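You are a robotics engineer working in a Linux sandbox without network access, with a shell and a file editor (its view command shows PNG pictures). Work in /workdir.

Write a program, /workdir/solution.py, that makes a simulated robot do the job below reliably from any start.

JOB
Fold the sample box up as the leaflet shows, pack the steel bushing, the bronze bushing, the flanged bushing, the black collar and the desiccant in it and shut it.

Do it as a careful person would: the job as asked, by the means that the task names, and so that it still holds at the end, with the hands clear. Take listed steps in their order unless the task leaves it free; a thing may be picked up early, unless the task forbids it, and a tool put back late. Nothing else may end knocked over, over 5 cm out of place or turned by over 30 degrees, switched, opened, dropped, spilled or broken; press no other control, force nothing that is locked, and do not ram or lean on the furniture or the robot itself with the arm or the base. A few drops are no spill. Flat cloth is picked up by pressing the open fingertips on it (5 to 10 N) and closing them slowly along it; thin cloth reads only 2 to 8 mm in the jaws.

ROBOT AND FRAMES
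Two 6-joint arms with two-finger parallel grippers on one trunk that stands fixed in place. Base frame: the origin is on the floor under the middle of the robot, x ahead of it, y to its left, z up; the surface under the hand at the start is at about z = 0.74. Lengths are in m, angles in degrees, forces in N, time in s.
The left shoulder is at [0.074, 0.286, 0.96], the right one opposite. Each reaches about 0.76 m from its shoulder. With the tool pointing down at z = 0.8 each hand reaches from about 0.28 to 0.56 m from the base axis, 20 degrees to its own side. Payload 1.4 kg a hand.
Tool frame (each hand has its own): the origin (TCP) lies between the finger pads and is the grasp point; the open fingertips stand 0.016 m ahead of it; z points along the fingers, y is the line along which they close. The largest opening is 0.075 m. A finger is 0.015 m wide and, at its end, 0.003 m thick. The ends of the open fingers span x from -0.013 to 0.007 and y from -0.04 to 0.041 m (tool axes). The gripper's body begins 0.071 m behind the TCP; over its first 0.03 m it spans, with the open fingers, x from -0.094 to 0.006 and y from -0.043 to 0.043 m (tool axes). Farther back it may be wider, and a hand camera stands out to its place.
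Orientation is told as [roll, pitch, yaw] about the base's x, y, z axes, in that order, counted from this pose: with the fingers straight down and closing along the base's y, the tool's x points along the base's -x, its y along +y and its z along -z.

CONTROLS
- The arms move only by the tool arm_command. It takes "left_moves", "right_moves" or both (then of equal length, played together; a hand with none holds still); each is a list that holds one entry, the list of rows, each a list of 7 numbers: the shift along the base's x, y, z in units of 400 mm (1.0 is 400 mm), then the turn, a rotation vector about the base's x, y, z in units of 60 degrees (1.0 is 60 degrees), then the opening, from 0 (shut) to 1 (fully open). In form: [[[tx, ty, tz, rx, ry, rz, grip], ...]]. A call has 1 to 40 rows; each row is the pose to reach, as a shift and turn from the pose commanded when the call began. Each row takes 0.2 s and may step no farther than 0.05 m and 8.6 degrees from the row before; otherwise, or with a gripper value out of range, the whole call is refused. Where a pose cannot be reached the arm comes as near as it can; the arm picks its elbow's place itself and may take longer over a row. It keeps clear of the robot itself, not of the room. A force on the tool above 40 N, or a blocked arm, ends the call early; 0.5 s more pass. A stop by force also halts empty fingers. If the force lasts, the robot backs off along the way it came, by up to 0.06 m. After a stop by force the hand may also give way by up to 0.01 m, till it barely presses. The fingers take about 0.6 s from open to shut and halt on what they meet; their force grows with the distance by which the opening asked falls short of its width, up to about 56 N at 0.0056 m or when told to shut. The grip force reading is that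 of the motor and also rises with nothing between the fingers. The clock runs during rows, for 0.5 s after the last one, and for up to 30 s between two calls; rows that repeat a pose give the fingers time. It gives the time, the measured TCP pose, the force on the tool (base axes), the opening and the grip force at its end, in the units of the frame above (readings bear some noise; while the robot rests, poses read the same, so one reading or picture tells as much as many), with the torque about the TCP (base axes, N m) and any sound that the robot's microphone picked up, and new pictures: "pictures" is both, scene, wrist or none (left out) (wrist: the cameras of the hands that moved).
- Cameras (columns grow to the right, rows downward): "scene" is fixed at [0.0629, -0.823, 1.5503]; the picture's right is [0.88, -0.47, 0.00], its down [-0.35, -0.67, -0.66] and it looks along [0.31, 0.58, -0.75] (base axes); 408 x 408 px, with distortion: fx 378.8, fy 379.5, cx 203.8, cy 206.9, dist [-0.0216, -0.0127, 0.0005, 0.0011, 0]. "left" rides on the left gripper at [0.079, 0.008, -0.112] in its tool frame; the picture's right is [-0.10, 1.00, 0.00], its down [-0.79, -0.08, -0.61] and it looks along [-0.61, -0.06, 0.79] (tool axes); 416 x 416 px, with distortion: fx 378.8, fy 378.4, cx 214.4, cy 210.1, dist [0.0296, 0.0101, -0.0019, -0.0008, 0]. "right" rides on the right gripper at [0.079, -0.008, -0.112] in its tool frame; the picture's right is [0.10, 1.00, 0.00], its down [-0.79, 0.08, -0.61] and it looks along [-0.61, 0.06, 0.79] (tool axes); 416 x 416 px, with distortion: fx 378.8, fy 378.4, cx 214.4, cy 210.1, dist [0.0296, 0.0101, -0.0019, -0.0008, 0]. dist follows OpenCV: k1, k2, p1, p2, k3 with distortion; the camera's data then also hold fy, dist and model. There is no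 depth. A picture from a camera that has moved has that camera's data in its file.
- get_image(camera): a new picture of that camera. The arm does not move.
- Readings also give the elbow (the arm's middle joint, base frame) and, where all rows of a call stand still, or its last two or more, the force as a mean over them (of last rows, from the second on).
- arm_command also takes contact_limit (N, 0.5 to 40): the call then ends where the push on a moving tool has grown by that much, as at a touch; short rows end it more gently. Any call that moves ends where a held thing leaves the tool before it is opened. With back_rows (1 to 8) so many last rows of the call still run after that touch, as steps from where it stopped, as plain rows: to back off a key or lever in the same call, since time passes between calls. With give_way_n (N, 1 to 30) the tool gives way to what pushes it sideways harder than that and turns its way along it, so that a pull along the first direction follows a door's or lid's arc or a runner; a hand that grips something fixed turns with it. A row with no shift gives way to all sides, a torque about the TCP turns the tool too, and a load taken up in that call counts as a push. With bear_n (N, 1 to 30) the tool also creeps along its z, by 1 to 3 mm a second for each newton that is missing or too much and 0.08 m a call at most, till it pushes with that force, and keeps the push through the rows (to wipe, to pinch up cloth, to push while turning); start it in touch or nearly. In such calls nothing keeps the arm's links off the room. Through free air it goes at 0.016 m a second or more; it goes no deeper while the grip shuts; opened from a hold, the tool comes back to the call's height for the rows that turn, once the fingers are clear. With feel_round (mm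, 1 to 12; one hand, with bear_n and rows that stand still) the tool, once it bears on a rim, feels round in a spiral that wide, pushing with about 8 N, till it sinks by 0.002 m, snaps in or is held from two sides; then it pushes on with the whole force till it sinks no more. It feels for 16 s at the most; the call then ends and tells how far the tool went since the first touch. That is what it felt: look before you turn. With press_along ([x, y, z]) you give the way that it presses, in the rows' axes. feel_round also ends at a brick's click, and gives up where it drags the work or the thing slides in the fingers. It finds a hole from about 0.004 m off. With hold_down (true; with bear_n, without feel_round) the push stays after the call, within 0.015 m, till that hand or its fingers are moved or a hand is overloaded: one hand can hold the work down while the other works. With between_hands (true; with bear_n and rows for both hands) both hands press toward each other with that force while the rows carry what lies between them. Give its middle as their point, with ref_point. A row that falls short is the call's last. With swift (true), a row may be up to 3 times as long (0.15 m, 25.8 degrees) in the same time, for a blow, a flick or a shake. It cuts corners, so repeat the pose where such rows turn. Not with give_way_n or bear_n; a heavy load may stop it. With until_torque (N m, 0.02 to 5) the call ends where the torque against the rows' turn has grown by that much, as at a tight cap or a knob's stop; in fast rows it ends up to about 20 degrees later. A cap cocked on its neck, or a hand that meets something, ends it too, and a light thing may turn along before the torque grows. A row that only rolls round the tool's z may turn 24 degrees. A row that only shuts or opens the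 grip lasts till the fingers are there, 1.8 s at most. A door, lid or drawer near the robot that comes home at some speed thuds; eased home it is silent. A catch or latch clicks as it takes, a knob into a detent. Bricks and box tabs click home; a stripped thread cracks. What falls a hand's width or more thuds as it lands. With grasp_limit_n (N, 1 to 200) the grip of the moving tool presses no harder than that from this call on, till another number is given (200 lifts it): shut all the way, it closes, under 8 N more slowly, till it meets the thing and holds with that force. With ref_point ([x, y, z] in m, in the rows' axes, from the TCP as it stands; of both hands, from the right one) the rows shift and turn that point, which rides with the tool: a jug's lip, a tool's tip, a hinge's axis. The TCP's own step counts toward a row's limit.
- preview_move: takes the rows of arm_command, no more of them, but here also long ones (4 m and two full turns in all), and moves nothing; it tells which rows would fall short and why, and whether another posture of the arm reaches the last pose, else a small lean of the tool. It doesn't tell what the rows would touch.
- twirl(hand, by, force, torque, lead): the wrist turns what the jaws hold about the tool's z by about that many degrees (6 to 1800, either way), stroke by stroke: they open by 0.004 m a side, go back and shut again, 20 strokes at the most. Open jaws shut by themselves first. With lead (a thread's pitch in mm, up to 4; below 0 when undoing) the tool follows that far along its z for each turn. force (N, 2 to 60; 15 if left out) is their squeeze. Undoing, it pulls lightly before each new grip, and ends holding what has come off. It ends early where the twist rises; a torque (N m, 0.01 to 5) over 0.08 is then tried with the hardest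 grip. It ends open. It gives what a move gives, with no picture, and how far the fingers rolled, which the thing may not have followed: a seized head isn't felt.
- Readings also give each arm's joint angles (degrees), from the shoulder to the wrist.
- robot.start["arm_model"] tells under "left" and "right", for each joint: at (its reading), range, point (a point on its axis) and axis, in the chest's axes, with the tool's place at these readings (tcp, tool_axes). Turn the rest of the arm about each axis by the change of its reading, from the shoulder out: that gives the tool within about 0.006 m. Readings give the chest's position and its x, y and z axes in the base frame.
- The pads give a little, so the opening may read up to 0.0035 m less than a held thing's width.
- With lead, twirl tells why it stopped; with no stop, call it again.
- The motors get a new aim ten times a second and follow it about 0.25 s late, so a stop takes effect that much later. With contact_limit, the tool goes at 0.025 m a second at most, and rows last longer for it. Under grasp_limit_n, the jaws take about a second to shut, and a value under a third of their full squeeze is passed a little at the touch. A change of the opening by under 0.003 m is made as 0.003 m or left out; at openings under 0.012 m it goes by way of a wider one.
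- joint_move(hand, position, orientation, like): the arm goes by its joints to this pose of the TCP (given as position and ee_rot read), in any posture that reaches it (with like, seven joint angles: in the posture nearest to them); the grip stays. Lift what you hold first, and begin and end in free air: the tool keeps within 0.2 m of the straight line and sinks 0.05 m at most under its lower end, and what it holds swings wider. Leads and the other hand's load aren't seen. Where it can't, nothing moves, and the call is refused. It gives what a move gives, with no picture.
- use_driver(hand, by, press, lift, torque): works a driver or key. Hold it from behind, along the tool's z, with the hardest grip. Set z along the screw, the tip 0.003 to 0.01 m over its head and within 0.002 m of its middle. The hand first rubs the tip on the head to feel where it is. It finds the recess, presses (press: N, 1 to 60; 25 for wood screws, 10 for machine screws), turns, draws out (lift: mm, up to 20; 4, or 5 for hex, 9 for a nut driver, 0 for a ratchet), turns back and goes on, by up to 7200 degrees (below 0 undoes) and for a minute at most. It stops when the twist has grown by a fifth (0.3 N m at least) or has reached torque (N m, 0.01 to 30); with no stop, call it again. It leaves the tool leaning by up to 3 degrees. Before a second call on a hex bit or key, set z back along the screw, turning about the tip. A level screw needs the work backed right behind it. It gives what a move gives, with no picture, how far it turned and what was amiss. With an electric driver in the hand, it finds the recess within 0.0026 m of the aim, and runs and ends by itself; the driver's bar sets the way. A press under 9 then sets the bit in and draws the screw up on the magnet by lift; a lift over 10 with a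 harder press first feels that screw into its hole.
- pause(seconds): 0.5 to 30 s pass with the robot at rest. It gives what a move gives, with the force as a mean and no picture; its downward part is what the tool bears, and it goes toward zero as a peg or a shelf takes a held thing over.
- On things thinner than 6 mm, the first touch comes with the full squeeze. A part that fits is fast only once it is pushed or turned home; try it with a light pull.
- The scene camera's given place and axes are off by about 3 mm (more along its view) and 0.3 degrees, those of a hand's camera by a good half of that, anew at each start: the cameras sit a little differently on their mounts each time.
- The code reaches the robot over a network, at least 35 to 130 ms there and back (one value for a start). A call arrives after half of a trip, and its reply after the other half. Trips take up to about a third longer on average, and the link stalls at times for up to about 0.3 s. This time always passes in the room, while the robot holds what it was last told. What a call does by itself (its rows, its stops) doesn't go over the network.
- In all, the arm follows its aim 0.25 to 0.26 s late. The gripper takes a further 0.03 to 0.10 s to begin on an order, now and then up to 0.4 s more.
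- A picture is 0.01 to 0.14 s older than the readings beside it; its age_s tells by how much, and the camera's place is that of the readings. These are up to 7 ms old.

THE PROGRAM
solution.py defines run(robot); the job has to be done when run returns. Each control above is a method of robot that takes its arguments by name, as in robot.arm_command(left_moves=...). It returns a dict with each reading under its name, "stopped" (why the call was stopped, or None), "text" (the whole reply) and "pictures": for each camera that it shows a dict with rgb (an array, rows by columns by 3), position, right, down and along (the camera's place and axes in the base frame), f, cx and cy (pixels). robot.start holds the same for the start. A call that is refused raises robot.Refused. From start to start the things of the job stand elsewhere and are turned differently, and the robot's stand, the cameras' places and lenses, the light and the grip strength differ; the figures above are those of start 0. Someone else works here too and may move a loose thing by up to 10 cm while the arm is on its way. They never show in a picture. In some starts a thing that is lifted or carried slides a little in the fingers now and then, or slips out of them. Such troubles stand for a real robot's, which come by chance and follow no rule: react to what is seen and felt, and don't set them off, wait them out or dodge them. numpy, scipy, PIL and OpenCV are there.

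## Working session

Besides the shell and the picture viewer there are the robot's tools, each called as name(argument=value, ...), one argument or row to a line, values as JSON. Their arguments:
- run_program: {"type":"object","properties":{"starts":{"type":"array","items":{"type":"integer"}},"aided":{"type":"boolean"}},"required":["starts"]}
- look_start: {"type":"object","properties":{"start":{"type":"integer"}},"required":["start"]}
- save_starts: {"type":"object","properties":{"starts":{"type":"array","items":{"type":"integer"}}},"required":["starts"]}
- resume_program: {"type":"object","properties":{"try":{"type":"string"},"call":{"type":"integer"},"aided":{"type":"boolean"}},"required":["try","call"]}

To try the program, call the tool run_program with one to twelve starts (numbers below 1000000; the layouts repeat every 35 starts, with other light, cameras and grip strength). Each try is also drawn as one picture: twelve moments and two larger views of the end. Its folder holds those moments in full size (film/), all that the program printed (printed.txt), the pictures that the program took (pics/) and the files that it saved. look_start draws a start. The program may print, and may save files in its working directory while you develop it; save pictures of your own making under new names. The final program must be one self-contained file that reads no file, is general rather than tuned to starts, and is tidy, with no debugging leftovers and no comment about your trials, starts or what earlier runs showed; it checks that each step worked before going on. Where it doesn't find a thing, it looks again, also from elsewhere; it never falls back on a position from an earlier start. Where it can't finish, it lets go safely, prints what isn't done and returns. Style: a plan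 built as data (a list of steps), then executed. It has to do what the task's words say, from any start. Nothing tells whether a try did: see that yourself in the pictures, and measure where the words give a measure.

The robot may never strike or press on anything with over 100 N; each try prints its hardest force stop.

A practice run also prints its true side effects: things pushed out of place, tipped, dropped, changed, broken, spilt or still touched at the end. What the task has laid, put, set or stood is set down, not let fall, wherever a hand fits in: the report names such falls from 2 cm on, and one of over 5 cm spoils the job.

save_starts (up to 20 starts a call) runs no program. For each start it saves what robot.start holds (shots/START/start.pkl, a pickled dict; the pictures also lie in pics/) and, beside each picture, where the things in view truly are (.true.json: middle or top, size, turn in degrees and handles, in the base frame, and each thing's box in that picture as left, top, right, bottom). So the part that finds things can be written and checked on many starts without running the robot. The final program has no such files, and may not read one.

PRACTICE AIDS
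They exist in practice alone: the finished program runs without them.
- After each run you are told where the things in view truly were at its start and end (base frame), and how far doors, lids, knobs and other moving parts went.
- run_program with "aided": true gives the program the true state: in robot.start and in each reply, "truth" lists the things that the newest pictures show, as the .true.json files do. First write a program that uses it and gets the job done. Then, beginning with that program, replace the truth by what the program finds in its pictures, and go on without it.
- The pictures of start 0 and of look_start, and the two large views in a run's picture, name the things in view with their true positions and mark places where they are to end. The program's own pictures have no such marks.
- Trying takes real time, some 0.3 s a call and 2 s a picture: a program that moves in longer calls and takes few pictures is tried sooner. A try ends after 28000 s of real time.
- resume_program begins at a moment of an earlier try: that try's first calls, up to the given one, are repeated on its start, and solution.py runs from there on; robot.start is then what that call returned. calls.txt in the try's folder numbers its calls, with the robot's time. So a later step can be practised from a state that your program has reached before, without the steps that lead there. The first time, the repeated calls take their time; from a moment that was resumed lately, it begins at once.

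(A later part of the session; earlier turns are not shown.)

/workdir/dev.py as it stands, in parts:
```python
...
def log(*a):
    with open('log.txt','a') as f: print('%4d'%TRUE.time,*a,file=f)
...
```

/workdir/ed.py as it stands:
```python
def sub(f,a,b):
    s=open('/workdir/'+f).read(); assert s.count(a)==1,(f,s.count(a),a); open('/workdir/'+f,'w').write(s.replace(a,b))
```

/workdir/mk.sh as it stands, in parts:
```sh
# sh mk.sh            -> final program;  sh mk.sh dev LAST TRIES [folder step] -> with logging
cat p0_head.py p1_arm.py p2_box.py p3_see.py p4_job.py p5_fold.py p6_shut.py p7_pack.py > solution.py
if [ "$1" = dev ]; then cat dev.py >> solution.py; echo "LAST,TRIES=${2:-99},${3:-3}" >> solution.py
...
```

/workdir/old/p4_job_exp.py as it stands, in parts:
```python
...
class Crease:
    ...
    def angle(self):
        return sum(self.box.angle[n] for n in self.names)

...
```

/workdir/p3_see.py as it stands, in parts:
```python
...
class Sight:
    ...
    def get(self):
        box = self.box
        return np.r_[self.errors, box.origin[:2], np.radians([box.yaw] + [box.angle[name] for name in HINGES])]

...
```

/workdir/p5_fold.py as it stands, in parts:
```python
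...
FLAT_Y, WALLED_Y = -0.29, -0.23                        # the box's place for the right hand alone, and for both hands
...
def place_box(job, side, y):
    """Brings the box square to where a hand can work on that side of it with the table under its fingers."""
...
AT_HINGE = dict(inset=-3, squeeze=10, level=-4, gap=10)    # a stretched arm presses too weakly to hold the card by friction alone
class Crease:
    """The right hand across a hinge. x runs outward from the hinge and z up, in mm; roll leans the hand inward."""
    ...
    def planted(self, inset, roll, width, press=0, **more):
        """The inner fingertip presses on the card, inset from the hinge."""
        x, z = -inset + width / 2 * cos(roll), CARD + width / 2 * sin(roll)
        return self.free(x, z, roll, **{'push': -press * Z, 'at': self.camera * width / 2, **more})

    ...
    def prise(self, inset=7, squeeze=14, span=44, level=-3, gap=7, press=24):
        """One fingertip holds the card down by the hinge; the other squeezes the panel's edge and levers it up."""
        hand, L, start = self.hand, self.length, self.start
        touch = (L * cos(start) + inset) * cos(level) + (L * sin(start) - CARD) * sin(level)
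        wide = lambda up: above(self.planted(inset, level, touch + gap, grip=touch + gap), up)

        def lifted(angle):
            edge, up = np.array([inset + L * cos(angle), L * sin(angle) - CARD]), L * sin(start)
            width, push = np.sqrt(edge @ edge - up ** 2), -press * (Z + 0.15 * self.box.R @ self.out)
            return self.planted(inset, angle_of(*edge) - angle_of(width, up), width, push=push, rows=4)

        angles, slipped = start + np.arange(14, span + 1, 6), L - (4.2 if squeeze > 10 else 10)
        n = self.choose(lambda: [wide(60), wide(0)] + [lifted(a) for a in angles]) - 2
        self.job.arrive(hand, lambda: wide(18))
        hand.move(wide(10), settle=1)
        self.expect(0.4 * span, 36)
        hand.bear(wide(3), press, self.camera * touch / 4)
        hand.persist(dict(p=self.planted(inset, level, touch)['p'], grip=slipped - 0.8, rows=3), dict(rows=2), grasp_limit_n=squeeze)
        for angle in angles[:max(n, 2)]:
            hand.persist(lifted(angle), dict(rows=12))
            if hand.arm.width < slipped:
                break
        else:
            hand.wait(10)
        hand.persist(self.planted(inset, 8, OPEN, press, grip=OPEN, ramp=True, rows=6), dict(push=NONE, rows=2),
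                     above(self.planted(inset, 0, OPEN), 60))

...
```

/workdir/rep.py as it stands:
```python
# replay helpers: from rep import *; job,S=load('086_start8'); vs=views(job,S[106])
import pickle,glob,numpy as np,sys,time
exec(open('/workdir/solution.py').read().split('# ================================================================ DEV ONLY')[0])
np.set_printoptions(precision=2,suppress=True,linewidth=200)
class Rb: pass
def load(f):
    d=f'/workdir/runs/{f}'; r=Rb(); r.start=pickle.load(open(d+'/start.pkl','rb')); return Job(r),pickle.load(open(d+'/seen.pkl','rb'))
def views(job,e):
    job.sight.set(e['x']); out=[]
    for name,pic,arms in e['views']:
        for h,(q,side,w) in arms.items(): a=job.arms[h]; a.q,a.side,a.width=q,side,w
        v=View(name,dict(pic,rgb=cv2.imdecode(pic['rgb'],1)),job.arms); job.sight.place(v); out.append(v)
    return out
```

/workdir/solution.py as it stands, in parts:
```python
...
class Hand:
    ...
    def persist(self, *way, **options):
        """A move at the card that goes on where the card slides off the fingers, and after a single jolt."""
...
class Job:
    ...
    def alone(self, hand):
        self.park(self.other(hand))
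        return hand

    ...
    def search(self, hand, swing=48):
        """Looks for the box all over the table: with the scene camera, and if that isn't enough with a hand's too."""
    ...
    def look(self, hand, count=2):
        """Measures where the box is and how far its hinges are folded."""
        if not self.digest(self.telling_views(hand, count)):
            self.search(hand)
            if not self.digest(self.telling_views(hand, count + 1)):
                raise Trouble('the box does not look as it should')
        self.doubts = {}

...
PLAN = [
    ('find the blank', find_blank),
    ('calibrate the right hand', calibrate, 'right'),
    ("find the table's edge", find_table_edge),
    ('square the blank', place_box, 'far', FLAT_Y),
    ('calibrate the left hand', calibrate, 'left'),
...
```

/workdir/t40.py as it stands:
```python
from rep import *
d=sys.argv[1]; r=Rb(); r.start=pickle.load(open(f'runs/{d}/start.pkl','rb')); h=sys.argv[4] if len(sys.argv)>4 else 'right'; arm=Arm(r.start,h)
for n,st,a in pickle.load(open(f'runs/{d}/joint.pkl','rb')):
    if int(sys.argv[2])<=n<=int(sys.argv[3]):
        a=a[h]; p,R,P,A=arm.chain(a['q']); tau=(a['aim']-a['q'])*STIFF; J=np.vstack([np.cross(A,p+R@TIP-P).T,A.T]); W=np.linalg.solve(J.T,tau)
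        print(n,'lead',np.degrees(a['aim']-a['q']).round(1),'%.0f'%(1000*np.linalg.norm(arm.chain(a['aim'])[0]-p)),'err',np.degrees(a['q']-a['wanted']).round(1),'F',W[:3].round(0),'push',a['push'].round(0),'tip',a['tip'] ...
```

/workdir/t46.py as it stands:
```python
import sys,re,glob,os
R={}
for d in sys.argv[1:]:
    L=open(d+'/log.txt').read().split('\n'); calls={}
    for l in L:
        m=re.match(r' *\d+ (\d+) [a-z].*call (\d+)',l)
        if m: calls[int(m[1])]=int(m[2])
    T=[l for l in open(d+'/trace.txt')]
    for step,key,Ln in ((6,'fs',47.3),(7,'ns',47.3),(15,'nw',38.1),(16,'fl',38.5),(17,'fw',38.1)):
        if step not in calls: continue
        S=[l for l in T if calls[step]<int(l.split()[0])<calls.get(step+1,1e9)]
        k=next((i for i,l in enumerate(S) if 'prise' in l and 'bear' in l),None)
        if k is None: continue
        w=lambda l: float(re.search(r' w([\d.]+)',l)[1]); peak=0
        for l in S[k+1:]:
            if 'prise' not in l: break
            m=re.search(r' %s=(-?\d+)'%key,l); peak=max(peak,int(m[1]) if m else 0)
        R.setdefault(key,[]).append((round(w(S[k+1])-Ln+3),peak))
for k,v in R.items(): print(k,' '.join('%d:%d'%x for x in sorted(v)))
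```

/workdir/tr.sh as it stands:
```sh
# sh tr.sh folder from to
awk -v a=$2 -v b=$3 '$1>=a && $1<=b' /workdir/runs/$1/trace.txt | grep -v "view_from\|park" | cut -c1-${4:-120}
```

```bash
cd /workdir && cat ts.sh; awk '$2>=1500 && $2<=1530' runs/111_start31/trace.txt | grep prise | sed -E 's/ (ns|fs|nfe|ffe|nbe|fbe|fr|top|in)=[-0-9]+//g' | cut -c1-120; echo; awk '$2>=1650 && $2<=1712' runs/111_start31/trace.txt | grep prise | sed -E 's/ (ns|fs|nfe|ffe|nbe|fbe|fr|top|in)=[-0-9]+//g' | cut -c1-120; echo;  awk '$2>=2270 && $2<=2326' runs/111_start31/trace.txt | grep prise | sed -E 's/ (ns|fs|nfe|ffe|nbe|fbe|fr|top|in)=[-0-9]+//g' | cut -c1-120; grep -n "edge" runs/111_start31/log.txt
```

```text
# sh ts.sh folder step [grep-v] : compact trace of one plan step
a=$(grep "^ *[0-9][0-9]* $2 [a-z].* call" runs/$1/log.txt | awk '{print $NF}'); b=$(grep "^ *[0-9][0-9]* $(($2+1)) [a-z].*call" runs/$1/log.txt | awk '{print $NF}')
echo == $1; sh tr.sh $1 $a ${b:-99999} 300 | grep -v "arrive\|slide\|drag${3:+\\|$3}" | sed "s/ \(${HIDE:-nbe\|fbe}\)=[-0-9]*//g; s/^\([0-9]*\) [0-9]* /\1 /; s/:[0-9]*//g; s/  */ /g" | cut -c1-120
562 1504 r prise:1199/arrive:983 [-112 -222   34] w51.0 g0 [-2  3  0] |393 -231 0.7 0|
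563 1505 r fold_wing:1317/prise:1200 [-110 -224   25] w51.0 g0 [ 1 -1  2] |393 -231 0.7 0|
564 1506 r fold_wing:1317/prise:1200 [-109 -224   27] w51.0 g0 [-1  0 -2] |393 -231 0.7 0|
565 1509 r prise:1202/bear:275 [-112 -225   16] w51.0 g0 [-2 -1 24] |393 -231 0.7 0|
566 1510 r fold_wing:1317/prise:1203 [-111 -225   16] w49.0 g14 [-9  0 26] |392 -231 0.6 0|
567 1514 r fold_wing:1317/prise:1205 [ -98 -224   19] w32.2 g0 [-5  0 24] |392 -231 0.6 0|
568 1517 r fold_wing:1317/prise:1210 [-119 -228   81] w75.0 g0 [ 2 -2  1] |392 -231 0.7 0|

620 1652 r prise:1199/arrive:983 [-110 -224   32] w51.0 g0 [-2  3  1] |390 -231 1.2 0|
621 1654 r fold_wing:1317/prise:1200 [-109 -225   24] w51.0 g0 [0 1 2] |390 -231 1.2 0|
622 1655 r fold_wing:1317/prise:1200 [-111 -223   25] w51.0 g0 [ 3 -3 -2] |390 -231 1.2 0|
623 1657 r prise:1202/bear:275 [-113 -225   16] w51.0 g0 [-2  0 24] |390 -231 1.2 0|
624 1659 r fold_wing:1317/prise:1203 [-111 -223   15] w47.8 g14 [-8  0 26] |390 -231 1.1 0|
625 1663 r fold_wing:1317/prise:1205 [-100 -223   19] w34.7 g0 [-6  0 24] |390 -231 1.1 0|
626 1666 r fold_wing:1317/prise:1205 [ -97 -222   19] w34.6 g0 [-6  2 23] |390 -231 1.1 0|
627 1670 r fold_wing:1317/prise:1205 [ -95 -222   20] w34.4 g0 [-6  1 25] |390 -231 1.1 0|
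628 1674 r fold_wing:1317/prise:1205 [ -93 -222   21] w34.2 g0 [-6  1 24] |390 -231 1.1 0|
629 1678 r fold_wing:1317/prise:1205 [ -90 -221   21] w34.1 g0 [-6  2 25] |390 -231 1.1 0|
630 1682 r fold_wing:1317/prise:1205 [ -88 -220   21] w34.1 g0 [-6  1 21] |390 -231 1.3 0|
632 1695 r fold_wing:1317/prise:1210 [-119 -230   82] w74.7 g0 [ 2 -2  0] |390 -231 1.3 0|

856 2274 r prise:1199/arrive:983 [-111 -223   38] w51.0 g0 [ 0  1 -1] |394 -230 -0.0 0|
857 2275 r fold_wing:1317/prise:1200 [-112 -223   26] w51.0 g0 [0 0 2] |394 -230 -0.0 0|
858 2276 r fold_wing:1317/prise:1200 [-112 -223   28] w51.0 g0 [ 0  0 -3] |394 -230 -0.0 0|
859 2279 r prise:1202/bear:275 [-115 -224   16] w51.0 g0 [-2  0 24] |394 -230 -0.0 0|
860 2281 r fold_wing:1317/prise:1203 [-110 -224   16] w42.2 g16 [-5 -1 26] |394 -230 -0.0 0|
861 2285 r fold_wing:1317/prise:1205 [-105 -223   19] w41.8 g13 [-7  1 24] |394 -230 -0.0 0| nw=13
862 2288 r fold_wing:1317/prise:1205 [-102 -223   20] w41.4 g11 [-6  1 26] |394 -230 -0.0 0| nw=20
863 2292 r fold_wing:1317/prise:1205 [-100 -223   21] w41.1 g9 [-7  2 24] |394 -230 -0.0 0| nw=26
864 2296 r fold_wing:1317/prise:1205 [ -98 -222   22] w39.8 g10 [-7  2 24] |394 -230 -0.0 0| nw=31
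865 2300 r fold_wing:1317/prise:1205 [ -96 -221   22] w38.1 g9 [-7  1 25] |394 -230 -0.0 0| nw=36
866 2304 r fold_wing:1317/prise:1205 [ -95 -221   22] w35.5 g13 [-7  1 21] |394 -230 -0.0 0| nw=40
868 2317 r fold_wing:1317/prise:1210 [-119 -228   82] w75.0 g0 [ 2 -2  1] |394 -230 -0.0 0| nw=19
4:  72 2 find the table's edge call 31 
5:  84 3 square the blank call 39 edge 0.260
```

```bash
cd /workdir; for f in runs/1[01]*_start*; do echo -n "$(basename $f | sed 's/_start/_/'):$(grep -o 'edge 0.*' $f/log.txt | cut -c6-) "; done; echo; awk '$2>=1917 && $2<=2270' runs/111_start31/trace.txt | grep "prise:120[35]" | sed -E 's/ (ns|fs|nfe|ffe|nbe|fbe|fr|top|in)=[-0-9]+//g; s/fold_wing:[0-9]*.//' | cut -c1-120 | awk '/1203/{n=0} n++<2'
```

```text
100_26:0.222 100_27:0.308 100_28:0.258 100_29:0.310 100_30:0.308 100_58:0.258 100_59:0.222 100_78:0.308 101_29: 102_29: 103_29: 104_29: 105_29: 106_29: 107_78: 108_26: 109_29: 110_31:0.260 110_32:0.222 110_35:0.222 110_38:0.308 110_42:0.310 110_44:0.290 110_54:0.258 110_60:0.308 110_68:0.222 110_69:0.260 111_31:0.260 111_32:0.222 111_35:0.222 111_36:0.222 111_41:0.222 111_48:0.222 111_68:0.222 111_69:0.260 
722 1925 r prise:1203 [-111 -225   15] w48.8 g14 [-8  0 26] |387 -230 2.0 0|
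723 1929 r prise:1205 [ -99 -225   18] w31.7 g0 [-4 -1 24] |387 -230 2.0 0|
736 1959 r prise:1203 [-111 -224   15] w50.6 g14 [-8 -1 26] |387 -229 2.1 0|
737 1963 r prise:1205 [ -98 -223   19] w33.9 g0 [-6  1 24] |387 -229 2.1 0|
752 2000 r prise:1203 [-112 -223   15] w48.0 g13 [-8  0 25] |386 -229 2.1 0|
753 2004 r prise:1205 [-100 -223   19] w33.0 g0 [-5  1 23] |386 -229 2.1 0|
766 2034 r prise:1203 [-112 -224   15] w48.6 g15 [-8  0 27] |385 -229 2.4 0|
767 2038 r prise:1205 [-100 -223   19] w33.6 g0 [-6  2 24] |385 -229 2.5 0|
780 2071 r prise:1203 [-112 -225   16] w48.6 g14 [-8  0 27] |384 -229 2.7 0|
781 2074 r prise:1205 [ -99 -224   19] w31.8 g0 [-6  1 23] |384 -229 2.4 0|
809 2137 r prise:1203 [-112 -224   16] w47.0 g16 [-7  1 26] |395 -230 -0.3 0|
810 2141 r prise:1205 [-100 -223   19] w32.3 g0 [-4  0 24] |395 -230 -0.3 0|
823 2171 r prise:1203 [-111 -224   16] w47.4 g13 [-6  1 26] |395 -230 0.0 0|
824 2175 r prise:1205 [-100 -223   19] w34.6 g0 [-6  1 23] |395 -230 0.0 0|
843 2235 r prise:1203 [-112 -223   16] w47.5 g13 [-6  1 28] |394 -230 -0.0 0|
844 2239 r prise:1205 [-101 -222   19] w34.2 g0 [-6  2 24] |394 -230 -0.0 0| nw=2
```

```bash
cd /workdir && python t46.py runs/100_start* runs/110_start* runs/111_start*; python t40.py 111_start31 563 567 right | cut -c1-200;  python t40.py 111_start31 857 861 right | cut -c1-200; awk '$2>=232 && $2<=866' runs/111_start69/trace.txt | grep "prise:120[35]" | sed -E 's/ (ns|nfe|ffe|nbe|fbe|fr|top|in)=[-0-9]+//g; s/fold_wing:[0-9]*.//' | cut -c1-120 | awk '/1203/{n=0; printf "\n"} {match($0,/w[0-9.]+ g[0-9]+/); a=substr($0,RSTART,RLENGTH); f=$NF; printf "%s %s | ", a, f}'
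```

```text
fs -7:0 -6:48 -5:0 -5:15 -4:48 -3:0 -3:13 -3:20 -3:48 -3:48 7:0 7:14 8:0 8:14 8:15 8:20 8:21 9:0 9:21 9:21 9:22 10:15 10:21 10:21 10:22 10:22
ns 2:40 3:40 3:40 4:33 4:39 4:40 4:40 4:40 4:40 4:40 4:40 4:41 5:34 5:39 5:40 6:29 6:37 6:40 7:37 7:40 8:0 9:18 9:34 10:41
nw 5:38 5:40 6:38 6:39 6:39 6:39 7:38 7:38 7:39 7:39 7:39 7:40 7:40 8:39 8:40 9:39 9:39 9:40 9:40 10:39 10:41 11:39 13:0 14:40
fl 8:37 8:37 9:37 9:37 9:38 9:38 9:38 9:39 9:39 10:36 10:37 10:37 10:38 10:38 10:38 10:39 10:43 11:37 11:38 11:38 11:38 11:38 12:38 12:38
fw -3:0 -1:14 -1:14 -1:14 -1:14 -1:21 -1:49 0:49 8:20 9:20 10:20 10:20 10:20 10:21 11:0 11:21 12:15 12:21 12:21 12:21 13:0 13:15 13:15 13:15
563 lead [ 0.2  0.7  0.6 -0.4 -0.7  0.4] 7 err [-0.2  0.5  0.2 -0.5 -0.1  0.1] F [ 0.  1. -4.] push [0. 0. 0.] tip [-112. -219.    9.] goal [-111. -219.   12.]
564 lead [ 0.3 -1.6 -0.4  0.6 -0.3  0.2] 10 err [-0.1  0.4 -0.3  0.2 -0.1  0.1] F [-1.  3.  8.] push [0. 0. 0.] tip [-111. -219.   11.] goal [-111. -219.   12.]
565 lead [ 0.4  4.8  2.7 -1.6  5.1  0.2] 45 err [-0.3  0.9  0.5 -1.2  0.5  0.2] F [  1.   2. -26.] push [ -0.  -0. -24.] tip [-114. -220.   -1.] goal [-111. -219.    5.]
566 lead [ 1.2  5.2  1.6 -2.8  6.8  0.8] 39 err [-0.7  0.5  0.1  0.1  0.3 -0.3] F [ 10.  -1. -28.] push [ -0.  -0. -24.] tip [-113. -220.   -1.] goal [-107. -219.    2.]
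567 lead [ 0.7  4.6  1.2 -7.8  2.9  2. ] 32 err [ 0.1  0.8 -0.5 -0.7 -0.3  0.5] F [  8.  -1. -25.] push [  4.   0. -24.] tip [-103. -221.    3.] goal [-107. -219.    6.]
857 lead [ 0.3  1.1  0.2 -0.5 -0.5  0.5] 7 err [-0.2  0.2  0.6 -0.5 -0.3  0.2] F [ 3. -1. -6.] push [0. 0. 0.] tip [-113. -217.   10.] goal [-111. -219.   12.]
858 lead [ 0.3 -1.2 -0.9  0.4  0.6 -0.6] 11 err [-0.1 -0.   0.2  0.4 -0.  -0.1] F [2. 0. 7.] push [0. 0. 0.] tip [-113. -217.   11.] goal [-111. -219.   12.]
859 lead [ 0.3  4.8  2.5 -1.8  5.8 -0.2] 44 err [-0.3  0.8  0.7 -0.9  0.5 -0.3] F [  2.   0. -27.] push [ -0.  -0. -24.] tip [-115. -218.   -0.] goal [-111. -219.    5.]
860 lead [ 0.7  4.8  2.  -3.3  7.   0.6] 39 err [-0.3  0.8 -0.3  0.7  0.2 -0.2] F [  5.   1. -27.] push [ -0.  -0. -24.] tip [-111. -219.   -1.] goal [-107. -219.    2.]
861 lead [ 1.2  5.3 -0.2 -7.5  3.2  2.7] 34 err [-0.4  0.1  0.8 -0.9 -0.4 -0.2] F [ 18.  -6. -27.] push [  4.  -0. -24.] tip [-109. -218.    3.] goal [-107. -219.    6.]

w51.1 g12 0| | w50.3 g9 fs=14 | w42.9 g0 fs=2 | 
w51.8 g13 fs=2 | w51.1 g10 fs=16 | w43.7 g0 fs=4 | w43.7 g0 fs=4 | w43.3 g0 fs=4 | w43.3 g0 fs=4 | w43.3 g0 fs=4 | 
w52.5 g15 fs=4 | w41.1 g0 fs=5 | 
w41.1 g14 0| | w40.7 g14 fs=13 | w40.7 g13 fs=19 | w37.7 g0 fs=2 | w37.7 g0 fs=2 | w37.7 g0 fs=2 | w37.7 g0 fs=2 | 
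w53.3 g14 fs=6 | w52.5 g10 fs=20 | w42.9 g0 fs=7 | 
w41.1 g14 fs=2 | w41.1 g13 fs=14 | w40.7 g13 fs=20 | w37.7 g0 fs=4 | w37.7 g0 fs=4 | w37.7 g0 fs=4 | w37.7 g0 fs=4 | 
w41.4 g7 fs=2 | w41.4 g7 fs=16 | w41.4 g6 fs=21 | w36.3 g0 fs=6 | 
w41.1 g14 fs=2 | w40.7 g12 fs=14 | w40.7 g12 fs=20 | w37.7 g0 fs=5 | w37.7 g0 fs=5 | w37.7 g0 fs=5 | w37.7 g0 fs=5 | 
w41.1 g14 fs=2 | w40.7 g13 fs=14 | w40.7 g12 fs=20 | w37.7 g0 fs=6 | w37.7 g0 fs=6 | w37.7 g0 fs=6 | w37.4 g0 fs=6 | 
w40.0 g17 fs=3 | w40.0 g10 fs=15 | w40.0 g10 fs=21 | w40.0 g10 fs=27 | w40.0 g10 fs=33 | w40.0 g10 fs=40 | w40.0 g10 fs=46 | 
```

```bash
cd /workdir && mkdir -p old/c112 && cp p*.py dev.py old/c112/ && cat mk.sh && python - <<'EOF'
from ed import sub
sub('p5_fold.py', """        hand.persist(dict(p=self.planted(inset, level, touch)['p'], grip=slipped - 0.8, rows=3), dict(rows=2), grasp_limit_n=squeeze)
""", """        for roll in np.arange(level, 2, 1.5):          # friction may hold the outer finger till the roll takes weight off it
            w = self.planted(inset, roll, touch, press, at=self.camera * touch / 4, grip=slipped - 0.8, rows=3)
            hand.persist(w, dict(rows=3), grasp_limit_n=squeeze)
            if hand.arm.width < touch:
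                break
""")
EOF
sh mk.sh dev 6 1 111_start69 6 && cat >> solution.py <<'EOF'

def exp(job):
    for kw in (dict(AT_HINGE, level=-7), dict(AT_HINGE, level=-7), dict(AT_HINGE, level=-7)):
        place_box(job,'far',FLAT_Y); c=Crease(job,'far side'); job.alone(job.right); c.prise(**kw); job.look(job.right)
        if job.box.angle['far side']>12: break
PLAN[6]=('exp',exp)
EOF
cat > t50.py <<'EOF'
import sys,re
# prise rounds of a run: width, grip force and angle of the panel, call by call
key=sys.argv[2]; out=''
for l in open('runs/'+sys.argv[1]+'/trace.txt'):
    if 'prise' not in l or 'arrive' in l: continue
    if 'bear' in l: out+='\n'
    m=re.search(r' %s=(-?\d+)'%key,l); w=re.search(r'\[ *(-?\d+) +(-?\d+) +(-?\d+)\] w([\d.]+) g(\d+)',l)
    if out: out+='%s g%s %s° | '%(w[4],w[5],m[1] if m else 0)
print(out)
EOF
```

```text
# sh mk.sh            -> final program;  sh mk.sh dev LAST TRIES [folder step] -> with logging
cat p0_head.py p1_arm.py p2_box.py p3_see.py p4_job.py p5_fold.py p6_shut.py p7_pack.py > solution.py
if [ "$1" = dev ]; then cat dev.py >> solution.py; echo "LAST,TRIES=${2:-99},${3:-3}" >> solution.py
 if [ -n "$4" ]; then d=$(ls -d /workdir/runs/$4); echo "RESUME=('$d',$5)" >> solution.py; echo $d; grep -h "^ *[0-9][0-9]* $5 [a-z].*call" $d/log.txt; else echo "RESUME=None" >> solution.py; fi; fi
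/workdir/runs/111_start69
 223 6 fold up the far side call 100 
```

resume_program(
  try="111_start69",
  call=100,
  aided=true,
)

```text
start 69: the program ran to its end; ended at 360 s after 59 calls; force stops 0; side effects: none; picture: runs/112_start69/film.png
truly, at the start (base frame, m): sample box middle [0.407, -0.271, 0.741], turned -170.0 degrees; steel bushing middle [0.327, -0.066, 0.75], turned -66.0 degrees; sample box inside top [0.407, -0.273, 0.743], turned -170.0 degrees; bronze bushing middle [0.478, 0.116, 0.75], turned 13.0 degrees; flanged bushing middle [0.53, 0.003, 0.75], turned 57.0 degrees; black collar middle [0.578, -0.077, 0.748], turned 94.0 degrees; desiccant middle [0.665, 0.015, 0.75], turned 141.0 degrees; sample box right side middle [0.289, -0.291, 0.741], turned to 0.0 degrees (shut 90.0, open 0.0); sample box right front ear middle [0.271, -0.185, 0.741], turned to -0.0 degrees (shut 90.0, open 0.0); sample box front wall middle [0.39, -0.167, 0.741], turned to -0.0 degrees (shut 90.0, open 0.0); sample box wall top middle [0.385, -0.141, 0.741], turned to -0.0 degrees (shut 90.0, open 0.0); sample box right back ear middle [0.306, -0.394, 0.741], turned to 0.0 degrees (shut 90.0, open 0.0); sample box inner wall middle [0.381, -0.115, 0.741], turned to 0.0 degrees (shut 90.0, open 0.0); sample box back wall middle [0.425, -0.375, 0.741], turned to -0.0 degrees (shut 90.0, open 0.0); sample box left side middle [0.526, -0.251, 0.741], turned to 0.0 degrees (shut 90.0, open 0.0); sample box left front ear middle [0.508, -0.145, 0.741], turned to -0.0 degrees (shut 90.0, open 0.0)
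truly, at the end (base frame, m): sample box middle [0.388, -0.289, 0.741], turned -174.0 degrees; steel bushing middle [0.323, 0.041, 0.75], turned -56.0 degrees; sample box inside top [0.388, -0.291, 0.743], turned -174.0 degrees; bronze bushing middle [0.478, 0.116, 0.75], turned 13.0 degrees; flanged bushing middle [0.53, 0.003, 0.75], turned 57.0 degrees; black collar middle [0.578, -0.077, 0.748], turned 94.0 degrees; desiccant middle [0.665, 0.015, 0.75], turned 141.0 degrees; sample box front wall middle [0.378, -0.185, 0.742], turned to 0.0 degrees (shut 90.0, open 0.0); sample box wall top middle [0.375, -0.158, 0.742], turned to 0.0 degrees (shut 90.0, open 0.0); sample box right side middle [0.269, -0.301, 0.742], turned to 0.2 degrees (shut 90.0, open 0.0); sample box right front ear middle [0.258, -0.194, 0.742], turned to 0.0 degrees (shut 90.0, open 0.0); sample box inner wall middle [0.373, -0.132, 0.742], turned to 0.0 degrees (shut 90.0, open 0.0); sample box left side middle [0.508, -0.278, 0.741], turned to -0.0 degrees (shut 90.0, open 0.0); sample box left front ear middle [0.497, -0.171, 0.742], turned to 0.4 degrees (shut 90.0, open 0.0); sample box back wall middle [0.398, -0.394, 0.742], turned to 0.0 degrees (shut 90.0, open 0.0); sample box right back ear middle [0.279, -0.405, 0.742], turned to 0.2 degrees (shut 90.0, open 0.0)
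truly, parts that move: sample box right side turns from 90 (shut) to 0 (open) degrees: 0 at the start, 0 to 0.2 on the way, 0.2 at the end; sample box right front ear turns from 90 (shut) to 0 (open) degrees: -0 at the start, -0 to -0 on the way, 0 at the end; sample box front wall turns from 90 (shut) to 0 (open) degrees: -0 at the start, -0 to 0.2 on the way, 0 at the end; sample box wall top turns from 90 (shut) to 0 (open) degrees: -0 at the start, -0 to 0.1 on the way, 0 at the end; sample box right back ear turns from 90 (shut) to 0 (open) degrees: 0 at the start, 0 to 0.2 on the way, 0.2 at the end; sample box inner wall turns from 90 (shut) to 0 (open) degrees: 0 at the start, 0 to 0 on the way, 0 at the end; sample box back wall turns from 90 (shut) to 0 (open) degrees: -0 at the start, -0 to -0 on the way, 0 at the end; sample box left side turns from 90 (shut) to 0 (open) degrees: 0 at the start, 0 to 0.1 on the way, -0 at the end
t359 cpu3 |388 -289 5.6 0|
```

```bash
cd /workdir && python t50.py 112_start69 fs; cut -c1-120 runs/112_start69/log.txt; head -12 runs/112_start69/trace.txt | cut -c1-120;  python t40.py 112_start69 103 112 right | cut -c1-200
```

```text
53.3 g0 0° | 36.6 g2 0° | 35.9 g0 0° | 74.7 g0 0° | 53.6 g0 0° | 53.6 g0 0° | 
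52.9 g0 0° | 36.6 g4 0° | 35.5 g0 0° | 75.1 g0 0° | 54.0 g0 0° | 54.0 g0 0° | 
53.6 g0 0° | 36.6 g1 0° | 35.9 g0 0° | 74.4 g0 0° | 
 225 6 exp call 101 
 234   see#0 r1 mis0.00  d1,-2,-0.3
 259   see#1 r2 mis0.00  d-1,-1,0.1 at 391,-286,6 fs=-1~1/-0
 269   see#2 r1 mis0.00  d0,0,0.1
 294   see#3 r2 mis0.00  d0,-1,-0.1 at 380,-288,7 fs=-1~1/-0
 300   see#4 r1 mis0.00  d0,-1,-0.1
 312   see#5 s1 mis0.05  d0,-2,0.0
 326   see#6 r2 mis0.01  d0,-2,0.0
 333   see#7 r1 mis0.00  d0,-2,0.1
 358   see#8 r2 mis0.00  d0,-1,-0.1 at 388,-289,5 fs=-1~1/-0
 359 7 end call 159
102 228 l park:876/travel:306 [-62 627 210] w64.4 g0 [ 3 -1  1] |402 -285 6.5 0| 
103 233 r arrive:977/travel:306 [123   3  30] w54.0 g0 [0 0 2] |402 -285 6.7 0| 
104 234 r arrive:977/travel:306 [122   1  31] w54.0 g0 [7 0 0] |402 -285 6.7 0| 
106 235 r prise:1199/arrive:983 [121   0  31] w54.0 g0 [-7  0  1] |402 -285 6.7 0| 
107 237 r exp:1911/prise:1200 [120   0  22] w54.0 g0 [-4  0  2] |402 -285 6.7 0| 
108 238 r exp:1911/prise:1200 [125  -3  23] w54.0 g0 [ 4  1 -2] |402 -285 6.7 0| 
109 240 r prise:1202/bear:275 [124  -2  13] w53.3 g0 [-6  0 26] |402 -285 6.7 0| 
110 242 r exp:1911/prise:1205 [131  -1  13] w36.6 g2 [ 3  1 20] |402 -285 6.4 0| 
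111 246 r exp:1911/prise:1209 [115   1  21] w35.9 g0 [ 6  0 12] |395 -286 6.7 0| 
112 248 r exp:1911/prise:1214 [150  -4  88] w74.7 g0 [-5  0  2] |392 -287 6.9 0| 
113 253 r view_from:916/travel:306 [-47 -48 107] w74.7 g0 [ 4 -1  0] |392 -287 6.8 0| 
115 259 r view_from:916/travel:306 [-36  57 106] w74.7 g0 [ 0 -1  2] |392 -287 6.8 0| 
103 lead [-0.1  0.9  0.7 -0.9 -0.5 -0.6] 11 err [ 0.6  0.4  0.1 -0.1 -0.3 -0.1] F [-3. -1. -3.] push [0. 0. 0.] tip [125.   4.  15.] goal [126.  -0.  18.]
104 lead [-0.3 -1.3 -0.1 -0.2  0.6 -0.3] 12 err [ 0.4  0.1  0.4 -0.3  0.  -0.1] F [-8. -2.  3.] push [0. 0. 0.] tip [125.   2.  16.] goal [126.  -0.  18.]
106 lead [-0.2  1.3 -1.4  1.1  0.  -0.2] 5 err [ 0.3 -0.   0.7 -0.2 -0.  -0.3] F [28.  3. -0.] push [0. 0. 0.] tip [124.   2.  15.] goal [126.  -0.  18.]
107 lead [-0.4  0.8  0.7 -1.4 -0.  -0.6] 10 err [ 0.3  0.5  0.   0.5  0.  -0.1] F [-5. -2. -3.] push [0. 0. 0.] tip [122.   2.   7.] goal [126.  -0.  10.]
108 lead [-0.3 -1.4  0.2 -0.8 -0.  -0.3] 13 err [-0.   0.2  0.2 -0.7  0.1 -0.1] F [-12.  -3.   3.] push [0. 0. 0.] tip [127.   1.   7.] goal [126.  -0.  10.]
109 lead [-0.4  8.   4.  -6.4 -5.3 -0.9] 87 err [-0.1  0.6  0.1 -0.7 -0.4 -0.2] F [ -5.  -2. -26.] push [ -0.  -0. -24.] tip [127.   1.  -3.] goal [126.  -0.   3.]
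110 lead [-0.3  5.8  3.8 -3.7 -6.2 -0.9] 71 err [-0.1  0.2  0.2 -3.3 -0.4 -0.3] F [-14.  -3. -20.] push [ -0.  -0. -24.] tip [134.   2.  -4.] goal [122.  -0.   0.]
111 lead [ 0.4  3.5  3.6  6.2 -2.4  2.4] 80 err [ 0.   0.3  0.5 -1.2 -0.9 -0.2] F [-11.   0. -11.] push [ -4.  -0. -24.] tip [121.   3.   3.] goal [121.  -0.   7.]
112 lead [-0.1  2.3 -0.8  4.4 -0.4 -0.3] 25 err [-0.3 -1.   0.  -3.4 -0.4 -0.5] F [26.  3.  1.] push [0. 0. 0.] tip [155.   1.  71.] goal [137.  -0.  63.]
```

```bash
cd /workdir && cat > t51.py <<'EOF'
import sys,re,os
# far prises: angle before, angle under the press, width at the squeeze - L, peak, rest
for key,step,Ln in (('fs',6,47.3),('fw',17,38.1)):
  for d in sys.argv[1:]:
    calls={int(m[1]):int(m[2]) for l in open(d+'/log.txt') for m in [re.match(r' *\d+ (\d+) [a-z].*call (\d+)',l)] if m}
    if step not in calls: continue
    S=[l for l in open(d+'/trace.txt') if calls[step]<int(l.split()[0])<calls.get(step+1,1e9)]
    A=lambda l:int((re.search(r' %s=(-?\d+)'%key,l) or [0,0])[1]); W=lambda l:float(re.search(r' w([\d.]+)',l)[1]); F=lambda l:re.findall(r'\[([^\]]*)\]',l)[1].split()[2]
    out=[]
    for i,l in enumerate(S):
        if 'prise' in l and 'bear' in l:
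            j=i
            while j+1<len(S) and 'prise' in S[j+1] and 'arrive' not in S[j+1]: j+=1
            out.append('%s%d/%d i%.0f F%s %d>%d'%('H' if W(l)<Ln+10 else 'p',A(S[i-1]),A(S[i+1]),W(S[i+1])-Ln+3,F(S[i+1]),max(map(A,S[i:j+1])),A(S[j])))
    print(key,os.path.basename(d)[:3]+'_'+d.split('start')[1],' | '.join(out))
EOF
python t51.py runs/111_start*
```

```text
fs 111_31 p0/0 i10 F20 22>7 | H7/5 i-1 F19 52>23
fs 111_32 p0/0 i8 F22 20>6 | H6/2 i-2 F22 48>20
fs 111_35 p0/0 i10 F21 21>6 | H6/5 i-0 F22 51>22
fs 111_36 p0/0 i9 F21 21>6 | H6/3 i-2 F22 49>20
fs 111_41 p0/0 i10 F21 15>4 | p4/4 i8 F21 20>6 | H6/3 i-2 F20 49>20
fs 111_48 p0/0 i9 F19 0>0 | p0/0 i9 F20 21>6 | H6/5 i-1 F20 20>5 | H5/3 i-2 F20 48>20
fs 111_68 p0/0 i10 F19 21>7 | H7/3 i-2 F20 48>20
fs 111_69 p0/0 i7 F20 14>2 | p2/2 i8 F20 16>4 | p4/4 i8 F20 5>5 | H5/0 i-3 F20 19>4 | p4/6 i9 F20 20>7 | H6/2 i-3 F20 20>5 | H5/2 i-3 F20 21>6 | H6/2 i-3 F19 20>6 | H6/2 i-3 F19 20>6 | H6/3 i-4 F19 46>19
fw 111_31 p0/0 i12 F20 15>4 | H4/2 i-0 F20 48>20
fw 111_32 p0/0 i10 F22 20>6 | H6/4 i0 F21 50>21
fw 111_35 p0/0 i11 F20 0>0 | p0/0 i13 F20 14>0 | p0/0 i10 F21 20>6 | H6/3 i-0 F20 51>22
fw 111_36 p0/0 i11 F21 21>6 | H6/5 i1 F20 49>21
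fw 111_41 p0/0 i8 F20 20>6 | H6/6 i2 F21 49>21
fw 111_48 p0/0 i13 F21 15>0 | p0/2 i11 F19 2>2 | p2/3 i9 F20 21>6 | H6/4 i-0 F20 50>21
fw 111_68 p0/0 i13 F20 15>4 | H4/3 i1 F20 51>22
fw 111_69 p0/0 i13 F19 15>4 | H4/3 i0 F20 48>20
```

```bash
cd /workdir && sh mk.sh dev 6 1 111_start69 6 && cat >> solution.py <<'EOF'

def exp(job):
    for k in range(6):
        place_box(job,'far',FLAT_Y); c=Crease(job,'far side'); job.alone(job.right); c.prise(**(dict(AT_HINGE,inset=2) if c.start>3.5 else {})); job.look(job.right)
        if job.box.angle['far side']>12: break
PLAN[6]=('exp',exp)
EOF
```

```text
/workdir/runs/111_start69
 223 6 fold up the far side call 100 
```

resume_program(
  try="111_start69",
  call=100,
  aided=true,
)

```text
start 69: the program ran to its end; ended at 433 s after 77 calls; force stops 0; side effects: none; picture: runs/113_start69/film.png
truly, at the start (base frame, m): sample box middle [0.407, -0.271, 0.741], turned -170.0 degrees; steel bushing middle [0.327, -0.066, 0.75], turned -66.0 degrees; sample box inside top [0.407, -0.273, 0.743], turned -170.0 degrees; bronze bushing middle [0.478, 0.116, 0.75], turned 13.0 degrees; flanged bushing middle [0.53, 0.003, 0.75], turned 57.0 degrees; black collar middle [0.578, -0.077, 0.748], turned 94.0 degrees; desiccant middle [0.665, 0.015, 0.75], turned 141.0 degrees; sample box right side middle [0.289, -0.291, 0.741], turned to 0.0 degrees (shut 90.0, open 0.0); sample box right front ear middle [0.271, -0.185, 0.741], turned to -0.0 degrees (shut 90.0, open 0.0); sample box front wall middle [0.39, -0.167, 0.741], turned to -0.0 degrees (shut 90.0, open 0.0); sample box wall top middle [0.385, -0.141, 0.741], turned to -0.0 degrees (shut 90.0, open 0.0); sample box right back ear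 middle [0.306, -0.394, 0.741], turned to 0.0 degrees (shut 90.0, open 0.0); sample box inner wall middle [0.381, -0.115, 0.741], turned to 0.0 degrees (shut 90.0, open 0.0); sample box back wall middle [0.425, -0.375, 0.741], turned to -0.0 degrees (shut 90.0, open 0.0); sample box left side middle [0.526, -0.251, 0.741], turned to 0.0 degrees (shut 90.0, open 0.0); sample box left front ear middle [0.508, -0.145, 0.741], turned to -0.0 degrees (shut 90.0, open 0.0)
truly, at the end (base frame, m): sample box middle [0.399, -0.288, 0.741], turned -176.0 degrees; steel bushing middle [0.323, 0.041, 0.75], turned -56.0 degrees; sample box inside top [0.399, -0.29, 0.743], turned -176.0 degrees; flanged bushing middle [0.53, 0.003, 0.75], turned 57.0 degrees; black collar middle [0.578, -0.077, 0.748], turned 94.0 degrees; desiccant middle [0.665, 0.015, 0.75], turned 141.0 degrees; sample box front wall middle [0.391, -0.183, 0.742], turned to 0.2 degrees (shut 90.0, open 0.0); sample box wall top middle [0.389, -0.156, 0.742], turned to 0.0 degrees (shut 90.0, open 0.0); sample box right side middle [0.28, -0.297, 0.742], turned to 0.2 degrees (shut 90.0, open 0.0); sample box right front ear middle [0.271, -0.19, 0.742], turned to 0.0 degrees (shut 90.0, open 0.0); sample box inner wall middle [0.387, -0.13, 0.742], turned to 0.0 degrees (shut 90.0, open 0.0); sample box left side middle [0.518, -0.279, 0.75], turned to 20.8 degrees (shut 90.0, open 0.0); sample box left front ear middle [0.509, -0.172, 0.75], turned to -0.0 degrees (shut 90.0, open 0.0); sample box back wall middle [0.408, -0.393, 0.742], turned to 0.1 degrees (shut 90.0, open 0.0); sample box right back ear middle [0.288, -0.402, 0.742], turned to 0.1 degrees (shut 90.0, open 0.0); sample box left back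 ear middle [0.525, -0.383, 0.75], turned to 0.2 degrees (shut 90.0, open 0.0)
truly, parts that move: sample box right side turns from 90 (shut) to 0 (open) degrees: 0 at the start, 0 to 0.2 on the way, 0.2 at the end; sample box right front ear turns from 90 (shut) to 0 (open) degrees: -0 at the start, -0 to -0 on the way, 0 at the end; sample box front wall turns from 90 (shut) to 0 (open) degrees: -0 at the start, -0 to 0.2 on the way, 0.2 at the end; sample box wall top turns from 90 (shut) to 0 (open) degrees: -0 at the start, -0 to -0 on the way, 0 at the end; sample box right back ear turns from 90 (shut) to 0 (open) degrees: 0 at the start, 0 to 0.1 on the way, 0.1 at the end; sample box inner wall turns from 90 (shut) to 0 (open) degrees: 0 at the start, 0 to 0 on the way, 0 at the end; sample box back wall turns from 90 (shut) to 0 (open) degrees: -0 at the start, -0 to 0.1 on the way, 0.1 at the end; sample box left side turns from 90 (shut) to 0 (open) degrees: 0 at the start, 0 to 49.7 on the way, 20.8 at the end
t433 cpu3 |399 -288 4.5 0| fs=21
```

```bash
cd /workdir && python t50.py 113_start69 fs; cut -c1-120 runs/113_start69/log.txt | grep r2
```

```text
60.7 g0 0° | 52.2 g13 0° | 51.4 g11 15° | 43.7 g0 5° | 43.7 g0 5° | 43.7 g0 5° | 43.7 g0 5° | 43.7 g0 5° | 75.1 g0 5° | 58.5 g0 5° | 58.5 g0 5° | 
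57.7 g0 5° | 44.0 g12 4° | 43.7 g11 18° | 43.7 g10 24° | 43.7 g9 25° | 38.5 g0 8° | 34.8 g0 8° | 74.7 g0 8° | 59.6 g0 8° | 59.6 g0 8° | 
58.8 g0 8° | 43.7 g21 8° | 43.7 g10 21° | 43.7 g10 27° | 43.3 g9 33° | 42.9 g7 38° | 42.9 g6 44° | 42.9 g7 50° | 74.7 g0 21° | 
 288   see#1 r2 mis0.00  d-1,-2,-0.0 at 396,-285,6 fs=4~1/5
 338   see#3 r2 mis0.00  d-1,-1,0.2 at 387,-286,6 fs=7~1/8
 369   see#6 r2 mis0.01  d-1,-2,-0.1
 431   see#8 r2 mis0.00  d-1,-1,0.0 at 399,-288,4 fs=19~1/21
```

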